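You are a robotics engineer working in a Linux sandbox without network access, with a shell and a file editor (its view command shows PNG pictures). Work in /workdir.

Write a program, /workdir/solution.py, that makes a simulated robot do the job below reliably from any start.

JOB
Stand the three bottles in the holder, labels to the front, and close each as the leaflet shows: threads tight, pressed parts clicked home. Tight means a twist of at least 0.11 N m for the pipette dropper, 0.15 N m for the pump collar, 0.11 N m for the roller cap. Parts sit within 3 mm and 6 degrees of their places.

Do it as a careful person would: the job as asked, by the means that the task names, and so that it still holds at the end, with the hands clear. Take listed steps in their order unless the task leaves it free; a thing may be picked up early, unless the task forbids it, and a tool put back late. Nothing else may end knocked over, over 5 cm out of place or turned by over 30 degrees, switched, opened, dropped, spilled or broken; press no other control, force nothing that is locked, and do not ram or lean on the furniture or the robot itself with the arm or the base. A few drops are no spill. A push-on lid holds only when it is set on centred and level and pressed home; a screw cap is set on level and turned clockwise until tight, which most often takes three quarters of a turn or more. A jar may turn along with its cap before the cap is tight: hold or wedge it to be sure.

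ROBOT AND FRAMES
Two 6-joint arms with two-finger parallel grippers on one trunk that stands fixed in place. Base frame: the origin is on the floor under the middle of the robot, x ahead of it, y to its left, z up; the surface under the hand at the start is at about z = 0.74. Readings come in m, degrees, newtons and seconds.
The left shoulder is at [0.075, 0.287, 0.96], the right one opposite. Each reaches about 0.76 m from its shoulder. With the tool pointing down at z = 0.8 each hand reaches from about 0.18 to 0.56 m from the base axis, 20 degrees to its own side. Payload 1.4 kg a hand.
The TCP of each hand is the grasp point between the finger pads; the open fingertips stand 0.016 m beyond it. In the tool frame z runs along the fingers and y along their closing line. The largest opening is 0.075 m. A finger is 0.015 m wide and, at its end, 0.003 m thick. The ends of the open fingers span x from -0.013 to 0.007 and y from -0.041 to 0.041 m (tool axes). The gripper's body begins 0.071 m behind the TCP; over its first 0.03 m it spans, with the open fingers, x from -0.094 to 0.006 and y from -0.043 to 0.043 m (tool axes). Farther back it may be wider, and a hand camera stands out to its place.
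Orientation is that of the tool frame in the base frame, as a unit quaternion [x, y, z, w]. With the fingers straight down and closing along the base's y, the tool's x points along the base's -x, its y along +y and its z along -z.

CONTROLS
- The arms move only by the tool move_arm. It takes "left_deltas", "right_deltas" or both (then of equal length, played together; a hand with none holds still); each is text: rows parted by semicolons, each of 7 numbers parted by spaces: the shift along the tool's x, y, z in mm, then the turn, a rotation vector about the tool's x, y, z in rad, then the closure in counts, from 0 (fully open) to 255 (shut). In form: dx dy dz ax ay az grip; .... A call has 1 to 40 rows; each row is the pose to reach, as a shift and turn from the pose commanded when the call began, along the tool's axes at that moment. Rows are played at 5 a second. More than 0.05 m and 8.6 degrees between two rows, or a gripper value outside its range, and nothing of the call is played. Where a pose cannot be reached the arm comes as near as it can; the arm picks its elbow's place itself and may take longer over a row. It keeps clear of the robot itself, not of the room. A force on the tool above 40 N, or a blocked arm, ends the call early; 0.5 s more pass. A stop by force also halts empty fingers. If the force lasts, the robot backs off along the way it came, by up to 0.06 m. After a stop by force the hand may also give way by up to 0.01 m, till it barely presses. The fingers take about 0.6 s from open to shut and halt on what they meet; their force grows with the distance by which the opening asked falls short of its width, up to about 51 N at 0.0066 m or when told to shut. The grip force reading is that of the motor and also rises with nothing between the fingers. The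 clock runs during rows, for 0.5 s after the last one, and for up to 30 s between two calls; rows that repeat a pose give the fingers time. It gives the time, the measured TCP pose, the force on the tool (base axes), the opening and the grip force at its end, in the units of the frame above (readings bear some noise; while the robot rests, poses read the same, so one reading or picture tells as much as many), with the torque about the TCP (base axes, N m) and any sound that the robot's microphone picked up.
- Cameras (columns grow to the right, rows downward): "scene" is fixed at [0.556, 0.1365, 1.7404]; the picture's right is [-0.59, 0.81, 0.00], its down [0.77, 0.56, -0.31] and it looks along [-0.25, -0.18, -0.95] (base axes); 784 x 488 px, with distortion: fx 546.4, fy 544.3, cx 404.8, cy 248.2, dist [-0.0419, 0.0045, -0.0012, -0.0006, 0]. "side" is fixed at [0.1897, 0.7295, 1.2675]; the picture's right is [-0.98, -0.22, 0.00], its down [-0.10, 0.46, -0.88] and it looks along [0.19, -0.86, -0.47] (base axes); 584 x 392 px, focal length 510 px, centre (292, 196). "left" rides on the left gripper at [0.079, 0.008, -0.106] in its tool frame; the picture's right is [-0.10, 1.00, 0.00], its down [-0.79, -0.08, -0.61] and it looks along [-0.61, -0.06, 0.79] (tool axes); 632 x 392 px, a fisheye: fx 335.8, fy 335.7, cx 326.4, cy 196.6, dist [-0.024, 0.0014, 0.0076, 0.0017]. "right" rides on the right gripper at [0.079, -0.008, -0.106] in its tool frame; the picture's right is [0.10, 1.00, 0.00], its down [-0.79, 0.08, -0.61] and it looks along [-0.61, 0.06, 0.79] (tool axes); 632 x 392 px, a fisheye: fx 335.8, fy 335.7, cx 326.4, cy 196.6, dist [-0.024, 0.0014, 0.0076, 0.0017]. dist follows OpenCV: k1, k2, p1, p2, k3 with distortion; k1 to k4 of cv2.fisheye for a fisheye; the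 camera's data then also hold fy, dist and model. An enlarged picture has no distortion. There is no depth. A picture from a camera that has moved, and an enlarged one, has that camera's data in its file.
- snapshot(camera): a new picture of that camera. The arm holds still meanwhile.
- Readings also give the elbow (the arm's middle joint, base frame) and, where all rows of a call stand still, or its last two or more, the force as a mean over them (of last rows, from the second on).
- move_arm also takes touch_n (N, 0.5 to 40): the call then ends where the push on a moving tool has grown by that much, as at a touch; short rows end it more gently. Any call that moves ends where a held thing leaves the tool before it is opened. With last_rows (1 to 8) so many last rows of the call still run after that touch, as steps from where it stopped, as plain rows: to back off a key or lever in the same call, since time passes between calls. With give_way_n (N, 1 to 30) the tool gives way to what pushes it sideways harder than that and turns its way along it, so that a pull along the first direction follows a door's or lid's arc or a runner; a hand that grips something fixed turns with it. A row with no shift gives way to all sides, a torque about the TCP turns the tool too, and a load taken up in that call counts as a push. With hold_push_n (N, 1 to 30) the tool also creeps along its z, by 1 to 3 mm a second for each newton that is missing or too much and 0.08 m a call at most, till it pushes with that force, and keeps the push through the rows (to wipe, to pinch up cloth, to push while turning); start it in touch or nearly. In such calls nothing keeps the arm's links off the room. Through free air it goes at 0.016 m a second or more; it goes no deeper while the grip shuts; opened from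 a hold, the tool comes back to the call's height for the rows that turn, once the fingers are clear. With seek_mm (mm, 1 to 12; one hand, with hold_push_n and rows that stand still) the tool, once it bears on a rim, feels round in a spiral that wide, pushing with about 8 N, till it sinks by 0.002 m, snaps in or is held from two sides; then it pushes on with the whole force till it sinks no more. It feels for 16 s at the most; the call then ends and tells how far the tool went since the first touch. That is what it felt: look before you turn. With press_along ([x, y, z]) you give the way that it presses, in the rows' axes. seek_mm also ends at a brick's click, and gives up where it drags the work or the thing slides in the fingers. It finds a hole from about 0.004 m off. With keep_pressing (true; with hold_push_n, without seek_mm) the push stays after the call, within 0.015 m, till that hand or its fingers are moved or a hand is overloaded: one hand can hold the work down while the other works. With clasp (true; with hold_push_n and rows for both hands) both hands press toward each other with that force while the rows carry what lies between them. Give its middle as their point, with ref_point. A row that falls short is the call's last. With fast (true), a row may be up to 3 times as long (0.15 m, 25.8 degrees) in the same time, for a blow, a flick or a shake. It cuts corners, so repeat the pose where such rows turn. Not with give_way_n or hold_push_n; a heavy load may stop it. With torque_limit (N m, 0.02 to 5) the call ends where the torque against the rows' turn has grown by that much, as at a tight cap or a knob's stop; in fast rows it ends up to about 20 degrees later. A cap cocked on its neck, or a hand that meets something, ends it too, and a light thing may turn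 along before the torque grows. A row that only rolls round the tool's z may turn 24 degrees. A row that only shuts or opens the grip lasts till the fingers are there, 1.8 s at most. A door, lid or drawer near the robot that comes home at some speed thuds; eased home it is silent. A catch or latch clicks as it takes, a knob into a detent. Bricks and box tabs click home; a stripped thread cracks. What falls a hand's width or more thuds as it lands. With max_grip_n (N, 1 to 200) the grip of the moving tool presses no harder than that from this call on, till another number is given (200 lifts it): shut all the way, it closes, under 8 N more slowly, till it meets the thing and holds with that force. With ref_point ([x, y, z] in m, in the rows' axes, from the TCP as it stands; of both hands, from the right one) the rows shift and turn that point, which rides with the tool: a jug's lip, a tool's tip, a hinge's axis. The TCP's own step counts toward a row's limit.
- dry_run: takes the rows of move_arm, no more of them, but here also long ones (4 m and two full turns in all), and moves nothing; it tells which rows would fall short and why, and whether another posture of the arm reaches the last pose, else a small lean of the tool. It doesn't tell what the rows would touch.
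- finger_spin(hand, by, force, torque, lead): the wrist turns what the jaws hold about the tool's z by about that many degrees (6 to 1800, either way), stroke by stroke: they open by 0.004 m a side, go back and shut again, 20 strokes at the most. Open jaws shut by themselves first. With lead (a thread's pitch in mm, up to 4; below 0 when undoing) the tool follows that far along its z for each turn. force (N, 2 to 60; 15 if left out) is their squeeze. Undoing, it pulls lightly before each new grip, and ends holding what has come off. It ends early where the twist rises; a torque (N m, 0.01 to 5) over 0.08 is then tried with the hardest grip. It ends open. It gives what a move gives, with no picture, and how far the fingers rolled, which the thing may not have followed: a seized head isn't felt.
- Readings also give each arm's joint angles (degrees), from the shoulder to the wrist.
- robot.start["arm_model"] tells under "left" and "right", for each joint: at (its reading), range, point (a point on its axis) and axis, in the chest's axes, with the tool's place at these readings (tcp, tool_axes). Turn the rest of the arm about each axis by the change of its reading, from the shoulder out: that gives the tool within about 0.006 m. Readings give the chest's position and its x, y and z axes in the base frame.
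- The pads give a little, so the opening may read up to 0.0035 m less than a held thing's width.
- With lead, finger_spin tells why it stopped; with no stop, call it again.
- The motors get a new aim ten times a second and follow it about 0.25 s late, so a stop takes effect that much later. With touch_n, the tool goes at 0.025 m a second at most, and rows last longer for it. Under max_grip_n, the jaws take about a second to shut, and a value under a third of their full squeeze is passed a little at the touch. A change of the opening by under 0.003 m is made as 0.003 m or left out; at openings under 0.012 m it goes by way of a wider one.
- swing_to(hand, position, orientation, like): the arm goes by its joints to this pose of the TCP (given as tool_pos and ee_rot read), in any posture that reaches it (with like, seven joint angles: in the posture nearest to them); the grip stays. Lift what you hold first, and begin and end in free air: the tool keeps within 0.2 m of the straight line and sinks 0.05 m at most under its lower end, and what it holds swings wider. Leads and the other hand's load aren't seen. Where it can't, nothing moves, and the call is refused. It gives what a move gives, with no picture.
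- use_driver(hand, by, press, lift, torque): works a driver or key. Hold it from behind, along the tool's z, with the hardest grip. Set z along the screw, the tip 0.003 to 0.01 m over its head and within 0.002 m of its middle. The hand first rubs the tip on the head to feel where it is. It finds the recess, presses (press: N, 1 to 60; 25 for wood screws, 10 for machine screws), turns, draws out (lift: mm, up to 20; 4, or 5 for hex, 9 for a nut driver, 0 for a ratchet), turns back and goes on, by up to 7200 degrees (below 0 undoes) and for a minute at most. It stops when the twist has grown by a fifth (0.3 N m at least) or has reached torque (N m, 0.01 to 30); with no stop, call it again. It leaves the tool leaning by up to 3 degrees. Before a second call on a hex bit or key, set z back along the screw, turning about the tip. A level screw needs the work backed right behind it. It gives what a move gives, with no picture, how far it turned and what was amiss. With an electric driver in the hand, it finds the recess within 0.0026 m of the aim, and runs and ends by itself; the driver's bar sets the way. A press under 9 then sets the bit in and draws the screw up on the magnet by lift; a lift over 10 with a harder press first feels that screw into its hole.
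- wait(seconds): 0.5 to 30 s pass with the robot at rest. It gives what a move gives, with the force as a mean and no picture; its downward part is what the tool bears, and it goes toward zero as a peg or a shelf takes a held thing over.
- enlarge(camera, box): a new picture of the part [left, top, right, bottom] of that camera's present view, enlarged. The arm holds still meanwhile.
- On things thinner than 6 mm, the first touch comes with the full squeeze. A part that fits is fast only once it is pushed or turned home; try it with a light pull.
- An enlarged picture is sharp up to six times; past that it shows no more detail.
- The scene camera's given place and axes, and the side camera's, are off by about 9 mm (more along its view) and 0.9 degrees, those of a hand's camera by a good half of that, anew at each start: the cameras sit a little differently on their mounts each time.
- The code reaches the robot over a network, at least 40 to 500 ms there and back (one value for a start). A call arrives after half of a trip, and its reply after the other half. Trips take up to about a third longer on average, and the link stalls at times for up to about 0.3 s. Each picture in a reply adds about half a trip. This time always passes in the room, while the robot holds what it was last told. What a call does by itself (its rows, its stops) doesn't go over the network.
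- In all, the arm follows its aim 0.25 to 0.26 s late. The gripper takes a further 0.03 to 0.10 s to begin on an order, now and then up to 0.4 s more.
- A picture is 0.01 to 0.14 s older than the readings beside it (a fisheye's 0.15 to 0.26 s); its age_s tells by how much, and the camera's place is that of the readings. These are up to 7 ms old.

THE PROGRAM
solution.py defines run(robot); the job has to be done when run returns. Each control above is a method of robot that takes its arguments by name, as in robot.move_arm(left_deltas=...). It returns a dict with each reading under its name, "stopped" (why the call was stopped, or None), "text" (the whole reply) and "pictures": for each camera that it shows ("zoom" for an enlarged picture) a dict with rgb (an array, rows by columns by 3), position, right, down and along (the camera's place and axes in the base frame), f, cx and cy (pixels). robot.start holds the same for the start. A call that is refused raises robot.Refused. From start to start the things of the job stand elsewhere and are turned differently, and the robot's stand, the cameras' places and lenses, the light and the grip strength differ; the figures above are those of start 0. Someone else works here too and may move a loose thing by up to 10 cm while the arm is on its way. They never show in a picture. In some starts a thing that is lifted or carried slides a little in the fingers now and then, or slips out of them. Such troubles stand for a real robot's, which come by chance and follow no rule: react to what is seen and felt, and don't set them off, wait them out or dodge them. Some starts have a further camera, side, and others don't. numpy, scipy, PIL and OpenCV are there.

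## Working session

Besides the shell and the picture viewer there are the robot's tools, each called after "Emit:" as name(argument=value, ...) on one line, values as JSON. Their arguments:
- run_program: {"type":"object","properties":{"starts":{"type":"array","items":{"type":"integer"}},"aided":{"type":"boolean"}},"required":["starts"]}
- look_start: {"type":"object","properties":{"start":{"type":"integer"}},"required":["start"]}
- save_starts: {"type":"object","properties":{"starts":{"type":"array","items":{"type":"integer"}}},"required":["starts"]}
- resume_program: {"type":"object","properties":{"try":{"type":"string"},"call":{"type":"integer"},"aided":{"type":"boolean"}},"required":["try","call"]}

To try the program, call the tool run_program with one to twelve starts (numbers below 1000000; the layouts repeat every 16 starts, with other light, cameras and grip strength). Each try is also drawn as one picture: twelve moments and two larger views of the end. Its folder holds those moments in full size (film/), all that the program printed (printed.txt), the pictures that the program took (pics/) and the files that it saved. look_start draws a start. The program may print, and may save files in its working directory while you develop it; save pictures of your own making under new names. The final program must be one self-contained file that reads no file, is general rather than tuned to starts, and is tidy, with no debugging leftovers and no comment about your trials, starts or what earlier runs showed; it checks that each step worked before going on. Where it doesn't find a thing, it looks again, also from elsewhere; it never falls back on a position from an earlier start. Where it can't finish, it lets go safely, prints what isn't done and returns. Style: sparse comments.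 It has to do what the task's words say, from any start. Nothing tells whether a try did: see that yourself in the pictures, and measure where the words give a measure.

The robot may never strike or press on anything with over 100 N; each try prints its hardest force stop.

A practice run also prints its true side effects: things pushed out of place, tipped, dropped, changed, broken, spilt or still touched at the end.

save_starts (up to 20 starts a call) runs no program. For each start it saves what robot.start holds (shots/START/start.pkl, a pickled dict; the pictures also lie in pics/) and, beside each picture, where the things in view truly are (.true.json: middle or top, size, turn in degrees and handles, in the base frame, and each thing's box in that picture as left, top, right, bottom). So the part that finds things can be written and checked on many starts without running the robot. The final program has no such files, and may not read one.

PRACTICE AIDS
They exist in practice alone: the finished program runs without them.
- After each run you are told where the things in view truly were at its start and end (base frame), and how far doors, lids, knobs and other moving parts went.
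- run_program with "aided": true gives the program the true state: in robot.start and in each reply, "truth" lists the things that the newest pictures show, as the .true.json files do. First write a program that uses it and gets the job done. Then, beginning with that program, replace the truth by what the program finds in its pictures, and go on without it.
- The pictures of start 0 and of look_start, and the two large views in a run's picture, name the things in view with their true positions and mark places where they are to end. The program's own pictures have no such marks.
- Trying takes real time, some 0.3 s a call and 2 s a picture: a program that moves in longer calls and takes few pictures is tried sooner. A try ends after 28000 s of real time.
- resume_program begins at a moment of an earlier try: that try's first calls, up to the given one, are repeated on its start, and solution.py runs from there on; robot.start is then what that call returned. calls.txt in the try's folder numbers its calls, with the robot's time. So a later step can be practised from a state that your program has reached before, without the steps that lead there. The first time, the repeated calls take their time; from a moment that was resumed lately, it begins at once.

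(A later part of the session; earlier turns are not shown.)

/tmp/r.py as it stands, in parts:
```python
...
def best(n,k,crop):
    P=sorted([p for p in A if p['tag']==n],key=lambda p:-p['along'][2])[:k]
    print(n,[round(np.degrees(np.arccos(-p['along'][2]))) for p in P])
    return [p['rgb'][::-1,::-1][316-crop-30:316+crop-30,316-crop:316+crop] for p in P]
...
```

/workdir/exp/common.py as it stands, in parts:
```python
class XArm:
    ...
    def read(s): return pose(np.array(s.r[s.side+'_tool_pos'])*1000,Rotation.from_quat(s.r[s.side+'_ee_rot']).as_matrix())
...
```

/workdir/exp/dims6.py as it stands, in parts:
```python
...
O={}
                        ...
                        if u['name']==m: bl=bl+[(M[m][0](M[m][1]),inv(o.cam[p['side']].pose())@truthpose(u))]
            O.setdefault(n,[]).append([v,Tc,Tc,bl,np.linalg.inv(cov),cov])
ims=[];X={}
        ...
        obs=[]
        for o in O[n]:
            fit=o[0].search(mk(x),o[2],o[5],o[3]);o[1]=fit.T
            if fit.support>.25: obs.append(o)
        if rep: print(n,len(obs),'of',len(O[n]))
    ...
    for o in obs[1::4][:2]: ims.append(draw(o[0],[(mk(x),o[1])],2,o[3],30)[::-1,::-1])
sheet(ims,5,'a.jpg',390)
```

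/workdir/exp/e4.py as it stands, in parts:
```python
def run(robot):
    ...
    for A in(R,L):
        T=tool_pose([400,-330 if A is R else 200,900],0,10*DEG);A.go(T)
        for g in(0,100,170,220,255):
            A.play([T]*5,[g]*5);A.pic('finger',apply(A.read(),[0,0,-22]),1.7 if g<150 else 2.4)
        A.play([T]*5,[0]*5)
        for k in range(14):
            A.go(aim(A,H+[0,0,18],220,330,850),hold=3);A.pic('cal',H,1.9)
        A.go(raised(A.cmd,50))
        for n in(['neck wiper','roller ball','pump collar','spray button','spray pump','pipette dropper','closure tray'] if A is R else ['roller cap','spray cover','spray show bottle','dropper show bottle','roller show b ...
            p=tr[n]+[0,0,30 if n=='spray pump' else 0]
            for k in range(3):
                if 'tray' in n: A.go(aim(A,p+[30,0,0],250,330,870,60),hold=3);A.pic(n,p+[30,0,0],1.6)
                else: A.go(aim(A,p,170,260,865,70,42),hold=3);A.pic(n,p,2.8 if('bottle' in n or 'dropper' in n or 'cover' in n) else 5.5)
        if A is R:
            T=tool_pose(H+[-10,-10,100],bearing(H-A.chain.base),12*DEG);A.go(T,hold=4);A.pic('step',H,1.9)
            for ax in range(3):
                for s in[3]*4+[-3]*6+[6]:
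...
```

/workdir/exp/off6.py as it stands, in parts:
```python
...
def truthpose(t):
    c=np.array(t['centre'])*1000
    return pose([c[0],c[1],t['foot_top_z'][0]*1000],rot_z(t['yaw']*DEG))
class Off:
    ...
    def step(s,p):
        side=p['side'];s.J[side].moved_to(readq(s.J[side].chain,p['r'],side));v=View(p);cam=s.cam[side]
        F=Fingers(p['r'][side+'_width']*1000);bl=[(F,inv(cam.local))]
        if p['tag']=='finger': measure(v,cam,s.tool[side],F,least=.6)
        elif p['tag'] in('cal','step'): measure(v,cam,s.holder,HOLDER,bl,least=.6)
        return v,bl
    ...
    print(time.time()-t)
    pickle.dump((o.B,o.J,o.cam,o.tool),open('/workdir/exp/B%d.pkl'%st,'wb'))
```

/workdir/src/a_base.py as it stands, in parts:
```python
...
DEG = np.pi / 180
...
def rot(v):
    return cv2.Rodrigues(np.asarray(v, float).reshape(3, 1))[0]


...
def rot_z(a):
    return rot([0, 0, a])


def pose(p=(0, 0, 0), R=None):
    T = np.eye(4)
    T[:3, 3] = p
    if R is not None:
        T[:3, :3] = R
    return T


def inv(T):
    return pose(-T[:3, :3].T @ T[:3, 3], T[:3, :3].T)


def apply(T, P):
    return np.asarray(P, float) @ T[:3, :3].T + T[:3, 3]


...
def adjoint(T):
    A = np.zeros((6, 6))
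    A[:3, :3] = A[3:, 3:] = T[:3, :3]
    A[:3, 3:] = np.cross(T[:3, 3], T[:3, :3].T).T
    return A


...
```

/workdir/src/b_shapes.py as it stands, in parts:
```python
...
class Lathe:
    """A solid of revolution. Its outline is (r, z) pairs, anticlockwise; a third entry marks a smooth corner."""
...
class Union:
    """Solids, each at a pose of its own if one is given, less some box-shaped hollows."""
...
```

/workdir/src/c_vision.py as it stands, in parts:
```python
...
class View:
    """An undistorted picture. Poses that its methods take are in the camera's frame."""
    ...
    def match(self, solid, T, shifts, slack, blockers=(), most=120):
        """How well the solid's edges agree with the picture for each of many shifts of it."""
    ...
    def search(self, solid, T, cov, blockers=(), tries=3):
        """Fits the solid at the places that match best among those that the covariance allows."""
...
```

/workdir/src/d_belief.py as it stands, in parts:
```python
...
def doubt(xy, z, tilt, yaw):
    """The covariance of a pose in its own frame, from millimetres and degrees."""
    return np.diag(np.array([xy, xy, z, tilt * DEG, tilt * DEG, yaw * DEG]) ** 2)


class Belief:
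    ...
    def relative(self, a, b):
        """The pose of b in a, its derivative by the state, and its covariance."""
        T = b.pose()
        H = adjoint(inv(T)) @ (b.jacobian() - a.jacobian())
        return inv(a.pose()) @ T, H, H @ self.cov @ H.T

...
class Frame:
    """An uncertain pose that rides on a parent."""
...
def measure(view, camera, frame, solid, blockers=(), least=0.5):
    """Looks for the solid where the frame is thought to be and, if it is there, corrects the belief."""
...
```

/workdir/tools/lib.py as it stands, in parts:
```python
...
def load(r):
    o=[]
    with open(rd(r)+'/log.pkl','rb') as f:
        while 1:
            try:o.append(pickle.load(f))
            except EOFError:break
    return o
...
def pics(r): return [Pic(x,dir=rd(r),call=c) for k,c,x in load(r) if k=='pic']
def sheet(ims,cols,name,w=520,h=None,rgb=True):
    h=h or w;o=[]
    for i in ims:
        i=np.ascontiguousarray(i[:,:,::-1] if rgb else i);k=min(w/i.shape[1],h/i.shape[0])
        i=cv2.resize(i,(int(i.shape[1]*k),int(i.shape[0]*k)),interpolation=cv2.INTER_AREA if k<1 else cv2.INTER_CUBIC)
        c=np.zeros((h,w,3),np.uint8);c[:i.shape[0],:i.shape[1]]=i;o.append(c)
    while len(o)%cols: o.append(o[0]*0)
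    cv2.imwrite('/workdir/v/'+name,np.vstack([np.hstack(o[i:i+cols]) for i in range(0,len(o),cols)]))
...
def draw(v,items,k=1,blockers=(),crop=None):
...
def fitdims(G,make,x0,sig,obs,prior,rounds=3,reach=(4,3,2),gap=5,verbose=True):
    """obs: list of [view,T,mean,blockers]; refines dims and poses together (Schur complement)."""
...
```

View /workdir/v/a.jpg

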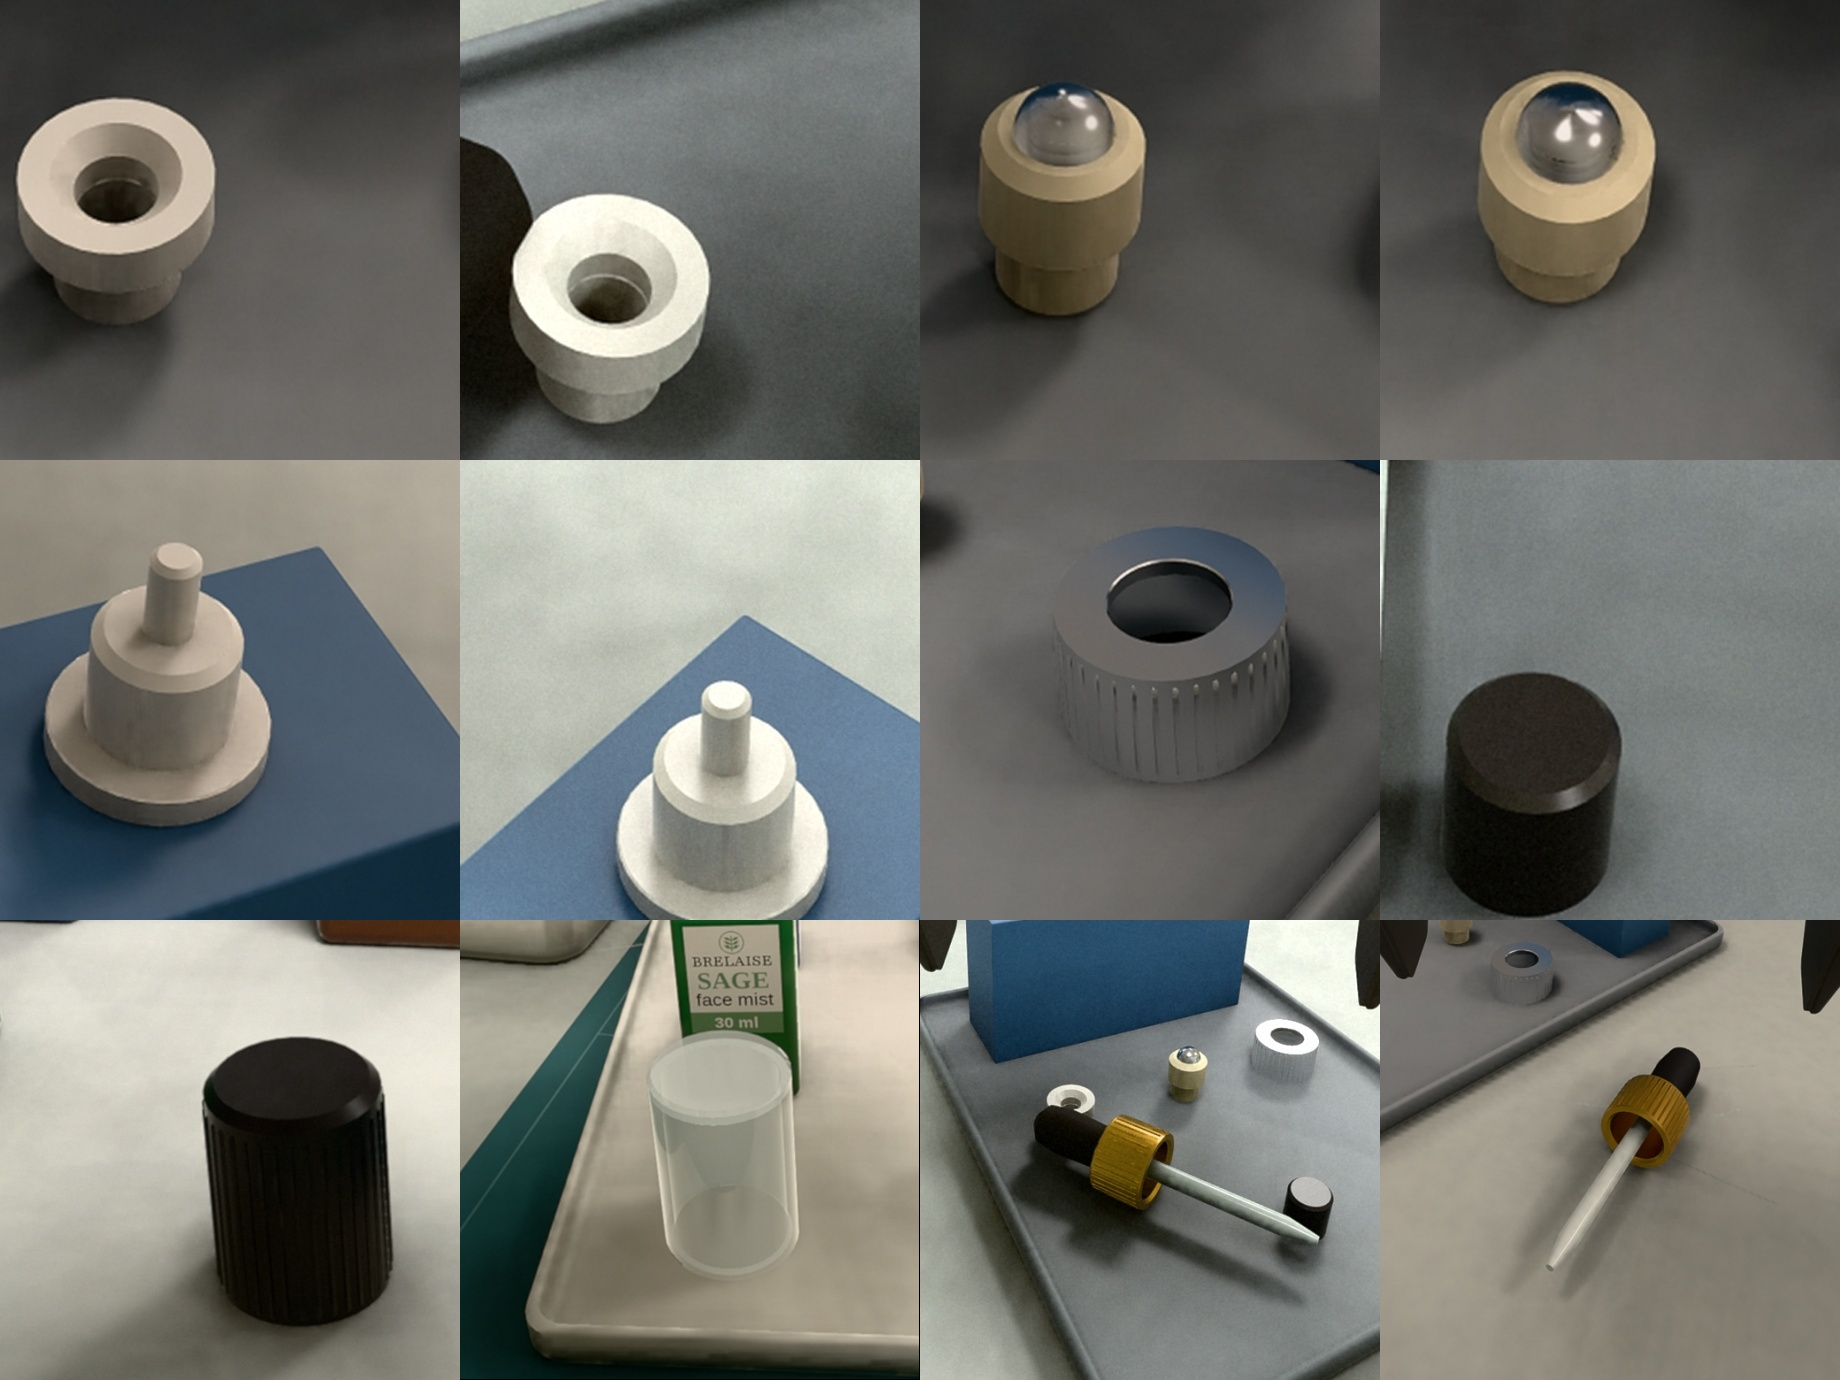

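```bash
cd /workdir/exp; python3 - <<'E'
s=open('dims6.py').read()
s=s.replace("append([v,Tc,Tc,bl,np.linalg.inv(cov),cov])","append([p,Tc,Tc,bl,np.linalg.inv(cov),cov])")
s=s.replace("    x=x0\n","    x=x0;OO=[[View(o[0])]+o[1:] for o in O[n]]\n").replace("for o in O[n]:\n            fit","for o in OO:\n            fit").replace("o[1]=fit.T\n","o[1]=fit.T;o[0].maps={}\n")
s=s.replace("sheet(ims","if ims: sheet(ims")
open('dims6.py','w').write(s)
E
time python3 dims6.py
```

```text
neck wiper 9 of 9
dims [ 3.76  5.81  9.13  8.73 14.2   5.82 12.16  1.1 ] 
  sd [0.01 0.03 0.05 0.01 0.05 0.01 0.05 0.03] support 0.825 0.683
   mean shift z -0.42917911849787693
roller ball 9 of 9
dims [ 5.84  8.45  7.64 16.9   6.12 18.43  4.71 22.56] 
  sd [0.02 0.04 0.01 0.04 0.01 0.05 0.01 0.05] support 0.782 0.753
   mean shift z 0.09553621838719234
pump collar 9 of 9
dims [13.46 14.69  7.37 12.34 11.3 ] 
  sd [0.02 0.03 0.01 0.03 0.03] support 0.696 0.601
   mean shift z 0.030684020929811595
spray button 9 of 9
dims [ 7.29 13.3   6.28 14.38] 
  sd [0.01 0.04 0.01 0.04] support 0.757 0.647
   mean shift z -0.09048652773112861
roller cap 9 of 9
dims [12.11 29.83 10.62 31.38] 
  sd [0.01 0.03 0.01 0.03] support 0.658 0.592
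   mean shift z -0.8650942519259893
spray cover 9 of 9
dims [16.62 46.76] 
  sd [0.03 0.09] support 0.745 0.629
   mean shift z -0.9533463146183578
spray pump 9 of 9
dims [10.01  2.64  6.64 12.06  5.62 13.07  2.26 21.17] 
  sd [0.02 0.02 0.01 0.03 0.01 0.03 0.01 0.04] support 0.709 0.616
   mean shift z 0.39845135458257475
dropper show bottle 31 of 31
dims [17.21 62.49  3.88  9.05 74.75  6.32 13.26 30.89 58.62] 
  sd [0.02 0.07 0.06 0.01 0.07 0.02 0.01 0.05 0.06] support 0.762 0.591
   mean shift z -0.5673916225050506
spray show bottle 27 of 27
dims [17.   62.64  2.89 10.09 74.69  5.9  13.28 30.35 58.28] 
  sd [0.02 0.08 0.05 0.01 0.08 0.01 0.02 0.07 0.08] support 0.731 0.558
   mean shift z -0.0041041801101502845
roller show bottle 34 of 34
dims [17.11 62.68  3.44  7.96 74.22  5.96 13.26 30.53 58.33] 
  sd [0.02 0.06 0.05 0.01 0.07 0.02 0.01 0.05 0.06] support 0.742 0.633
   mean shift z 0.08824193632735658
real	1m14.127s
user	1m12.210s
sys	0m1.680s
```

View /workdir/v/a.jpg

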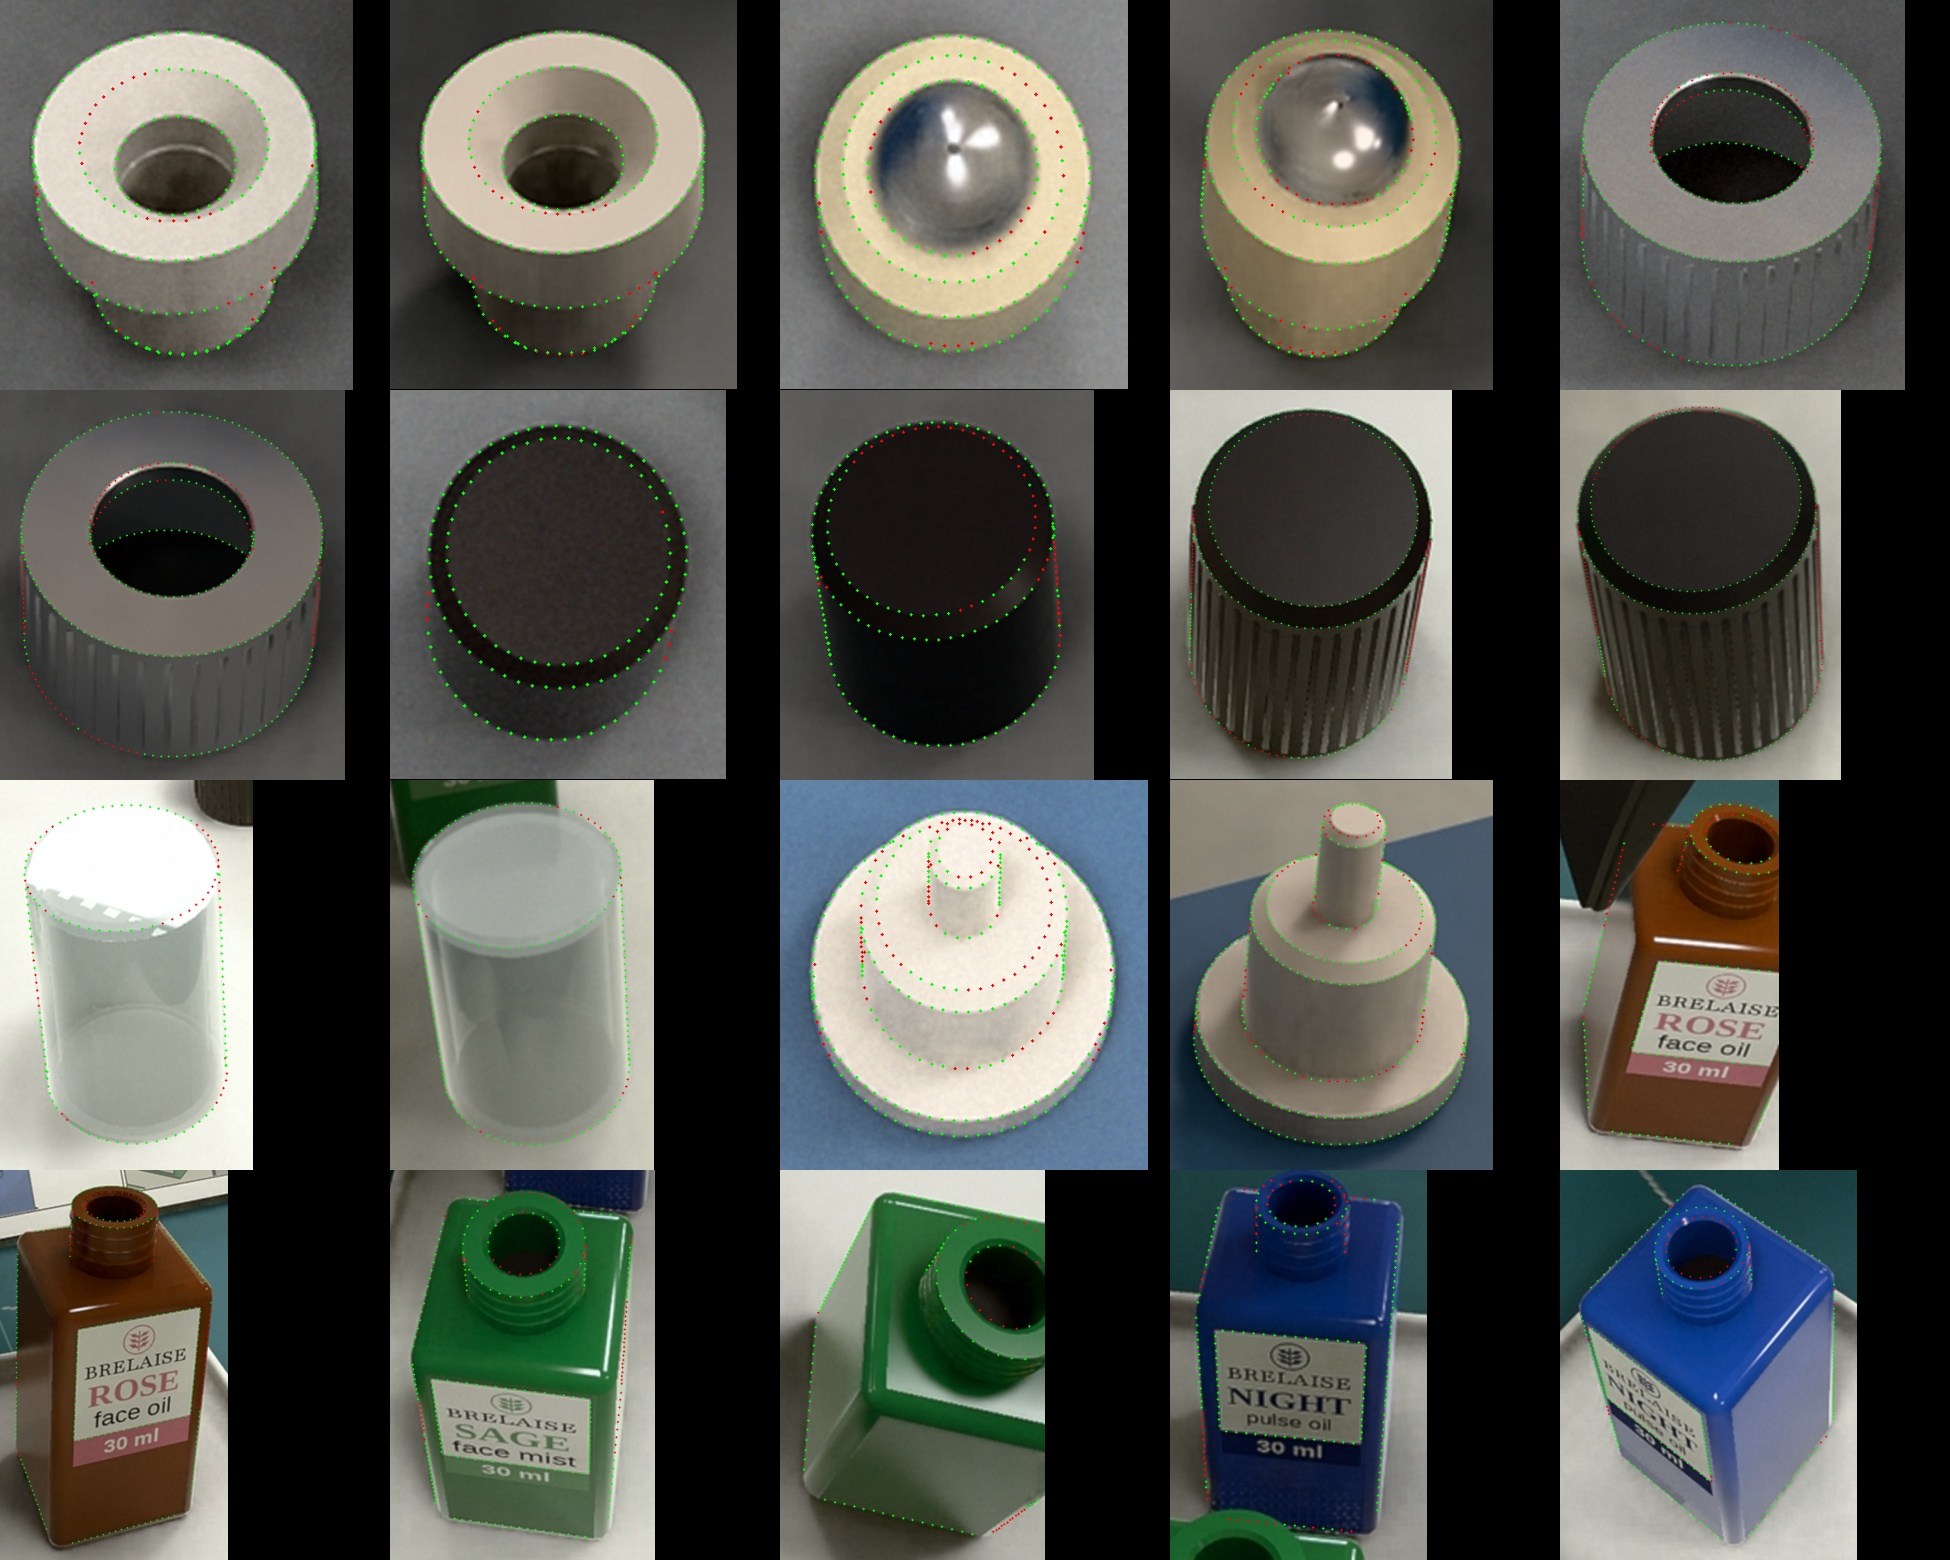

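```bash
cd /workdir; cat > exp/dims6b.py <<'E'
from off6 import *
drop=lambda x:Lathe((0,0),(x[0],0),(x[1],x[2]),(x[1],x[4]-3),(x[9],x[4]-3),(x[9],x[3]),(x[5],x[3]),(x[5],x[4]),(x[6],x[4]),(x[6],x[7],1),(x[8],x[10]),(0,x[10]))
x0=[1.3,3.1,10,54,71,12.3,7.7,93,4.5,10,99];sig=[.5,.5,3,3,3,.3,1,3,1,1,.3]
rack=lambda x:Union(Box([-x[0],-x[1],0],[x[0],x[1],x[2]]),(Lathe((x[3],x[2]-1),(x[3]+.01,x[2]-1),(x[3]+.01,x[2]+.01),(x[3],x[2]+.01)),pose([x[4],0,0])))
r0=[60,16,64,6,40];rs=[3,2,.3,2,4]
OD=[];OR=[];ims=[]
for st in(13,1,6):
    o=Off(st);o.B,o.J,o.cam,o.tool=pickle.load(open('/workdir/exp/B%d.pkl'%st,'rb'));f=Frame(o.B,o.B.room,np.eye(4),doubt(1,1,1,1))
    for p in o.P:
        tr={t['name']:t for t in p['r']['truth']}
        if p['tag']=='pipette dropper':
            v,bl=o.step(p);t=tr['pipette dropper'];best=None;C=inv(o.cam['right'].pose());D=drop(x0)
            g=np.stack(np.meshgrid(*[np.arange(-6,7,2.)]*2,[0]),-1).reshape(-1,3)
            for a in np.arange(0,360,5):
                T=pose(np.array(t['centre'])*1000,rot_z(a*DEG)@rot([0,t['tilt']*DEG,0]))@pose([0,0,-49.5]);sc=v.match(D,C@T,g,3,bl).max()
                if best is None or sc>best[0]: best=sc,T,a
            print(st,best[0],best[2],t['yaw'],t['tilt'],t['centre'],t['foot_top_z'])
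            A=adjoint(pose([0,0,49.5]));f.put(o.B.room,best[1],A@doubt(.5,.5,2.5,.1)@A.T);Tc,H,cov=o.B.relative(o.cam['right'],f);OD.append([v,Tc,Tc,bl,np.linalg.inv(cov),cov]);v.maps={}
        if p['tag']=='closure tray':
            v,bl=o.step(p);t=tr['closure tray'];T=truthpose(t);T[2,3]=744
            pl=apply(inv(T),np.array(tr['spray pump']['centre'])*1000);print('pump in tray',pl)
            f.put(o.B.room,T@pose([0,pl[1],0]),doubt(1,.05,.05,.5));Tc,H,cov=o.B.relative(o.cam['right'],f);OR.append([v,Tc,Tc,bl,np.linalg.inv(cov),cov])
for mk,x,sg,OO in((drop,x0,sig,OD),(rack,r0,rs,OR)):
    for rep in range(2):
        obs=[]
        for o in OO:
            fit=o[0].search(mk(x),o[2],o[5],o[3]);o[1]=fit.T;o[0].maps={}
            if fit.support>.15: obs.append(o)
        x=fitdims(globals(),mk,x,sg,obs,None,reach=(9,5,3) if rep==0 else(3,2,2),gap=4,verbose=rep)
    for o in obs[::2]: ims.append(draw(o[0],[(mk(x),o[1])],2,o[3],30)[::-1,::-1])
sheet(ims,5,'a.jpg',390)
E
cd exp; time python3 dims6b.py
```

```text
13 0.5274014 240 -32.0 85 [0.345, -0.335, 0.756] [0.736, 0.775]
13 0.54290414 240 -32.0 85 [0.345, -0.335, 0.756] [0.736, 0.775]
13 0.54815835 240 -32.0 85 [0.345, -0.335, 0.756] [0.736, 0.775]
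pump in tray [35.16 72.72 45.  ]
pump in tray [35.16 72.72 45.  ]
pump in tray [35.16 72.72 45.  ]
1 0.6423446 20 108.0 90 [0.39, -0.47, 0.752] [0.735, 0.77]
1 0.5852117 20 108.0 90 [0.39, -0.47, 0.752] [0.735, 0.77]
1 0.63739425 20 108.0 90 [0.39, -0.47, 0.752] [0.735, 0.77]
pump in tray [36. 72. 45.]
pump in tray [36. 72. 45.]
pump in tray [36. 72. 45.]
6 0.5849939 35 -56.0 90 [0.379, -0.333, 0.756] [0.738, 0.774]
6 0.58200264 35 -56.0 90 [0.379, -0.333, 0.756] [0.738, 0.774]
6 0.602722 35 -56.0 90 [0.379, -0.333, 0.756] [0.738, 0.774]
pump in tray [36. 72. 45.]
pump in tray [36. 72. 45.]
pump in tray [36. 72. 45.]
dims [ 1.27  3.07 10.08 53.68 71.37 12.83  7.47 95.96  3.22  9.35 99.82] 
  sd [0.04 0.01 0.14 0.09 0.11 0.02 0.02 0.15 0.08 0.07 0.14] support 0.592 0.473
dims [62.64 18.03 64.68  8.47 37.27] 
  sd [0.08 0.03 0.1  0.07 0.12] support 0.795 0.726
real	0m11.196s
user	0m10.406s
sys	0m0.873s
```

View /workdir/v/a.jpg

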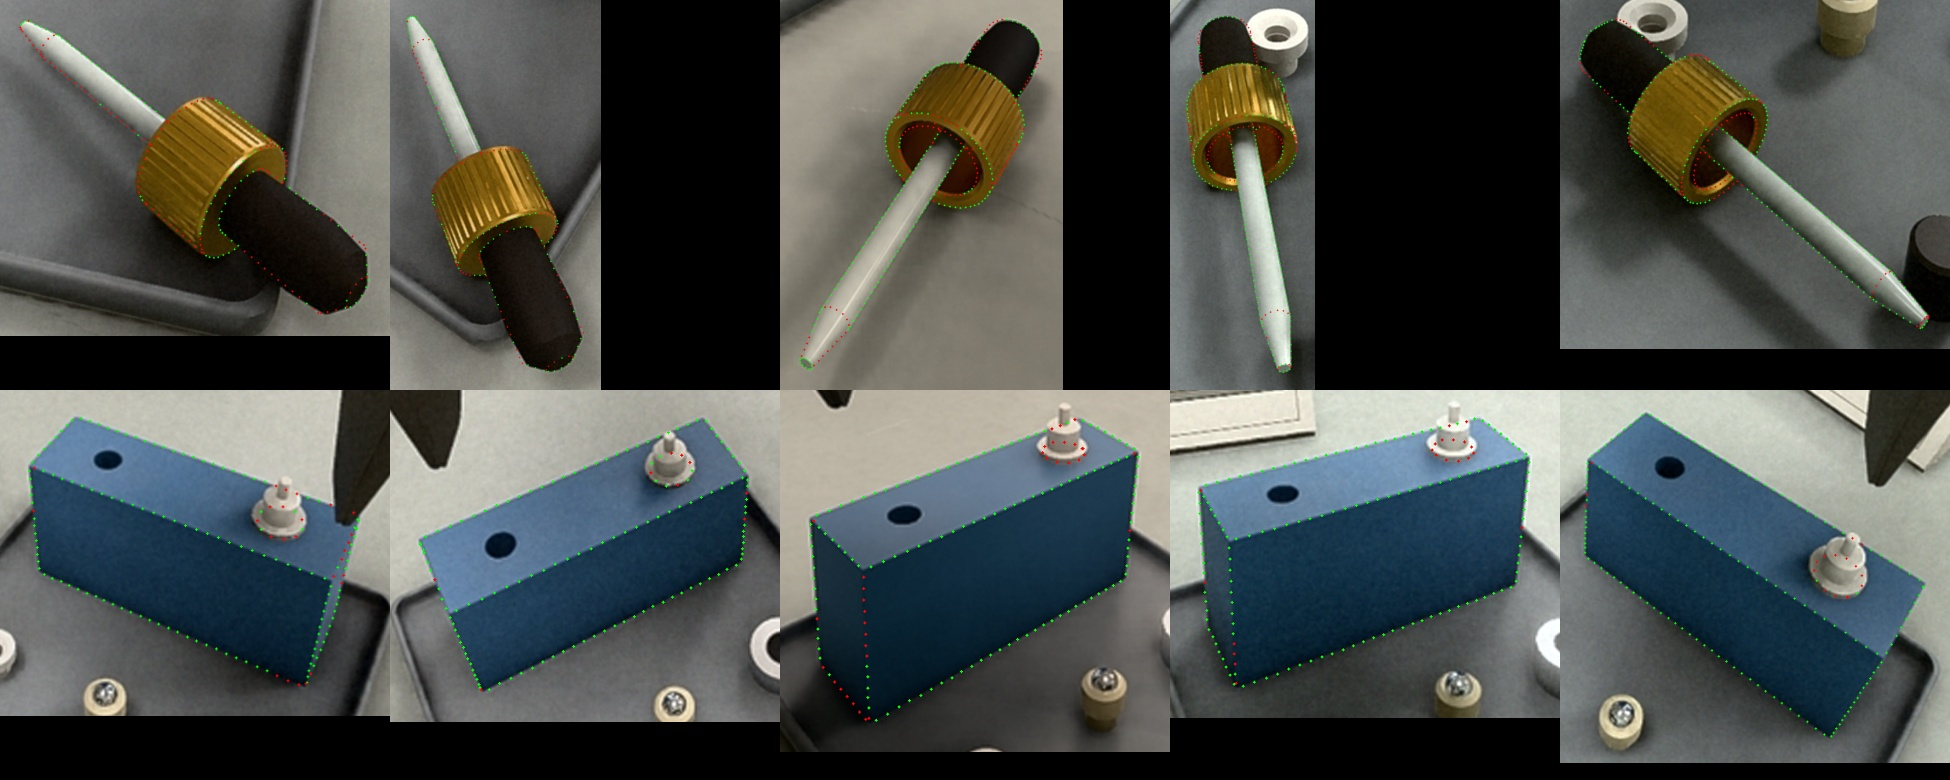

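```bash
cd /workdir
python3 - <<'E'
import sys;sys.path.insert(0,'/workdir')
from tools.lib import *
np.set_printoptions(precision=8)
P=pics('6.13');print(P[7]['position'],P[7]['right'])
S=pickle.load(open('shots/3/start.pkl','rb'))
for k,p in S['pictures'].items(): print(k,{a:b for a,b in p.items() if a!='rgb'})
for p in P[:30:4]: print(p['tag'],p['f'],p['cx'],p['cy'])
for k,c,x in load('6.13')[:12]:
    if k=='read': print(x[1],x[4]['right_width'],x[4]['right_finger_force'],x[4]['clock'])
E
```

```text
[ 0.2739 -0.1397  0.9678] [-0.3771  0.9231  0.076 ]
scene {'position': array([ 0.2091, -0.0163,  1.8344]), 'right': array([ 0.2345, -0.9721,  0.    ]), 'down': array([-0.9367, -0.226 , -0.2674]), 'along': array([ 0.26  ,  0.0627, -0.9636]), 'f': 584.2, 'cx': 404.8, 'cy': 248.2, 'fy': 582.0, 'dist': array([-0.0419,  0.0045, -0.0012, -0.0006,  0.    ]), 'model': 'radial', 'age_s': 0.034}
right {'position': array([ 0.232 , -0.1259,  1.0752]), 'right': array([-0.1054,  0.9943,  0.0133]), 'down': array([0.786 , 0.0751, 0.6137]), 'along': array([ 0.6092,  0.0753, -0.7895]), 'f': 335.8, 'cx': 326.4, 'cy': 196.6, 'fy': 335.7, 'dist': array([-0.024 ,  0.0014,  0.0076,  0.0017]), 'model': 'fisheye', 'age_s': 0.192}
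left {'position': array([0.1892, 0.4626, 1.0744]), 'right': array([0.0931, 0.9956, 0.0025]), 'down': array([ 0.7951, -0.0758,  0.6018]), 'along': array([ 0.5994, -0.054 , -0.7987]), 'f': 335.8, 'cx': 326.4, 'cy': 196.6, 'fy': 335.7, 'dist': array([-0.024 ,  0.0014,  0.0076,  0.0017]), 'model': 'fisheye', 'age_s': 0.155}
side {'position': array([ 0.3727, -0.8582,  1.294 ]), 'right': array([ 0.9664, -0.2569,  0.    ]), 'down': array([-0.1341, -0.5043, -0.8531]), 'along': array([ 0.2191,  0.8244, -0.5218]), 'f': 469.9, 'cx': 292.0, 'cy': 196.0, 'age_s': 0.066}
finger 464.4 316.7 255.8
finger 727.7 315.5 234.5
cal 499.0 335.6 497.4
cal 496.8 294.4 497.0
cal 497.0 296.7 496.7
neck wiper 1733.6 318.1 861.1
roller ball 1725.1 352.0 880.0
spray button 1700.2 337.9 900.4
swing_to 0.075 0.2 1.6
swing_to 0.075 0.0 3.1
move_arm 0.075 0.0 5.6
move_arm 0.075 0.0 7.2
move_arm 0.046 0.0 9.3
move_arm 0.025 0.0 11.5
move_arm 0.01 0.1 13.6
move_arm 0.0 40.1 15.8
```

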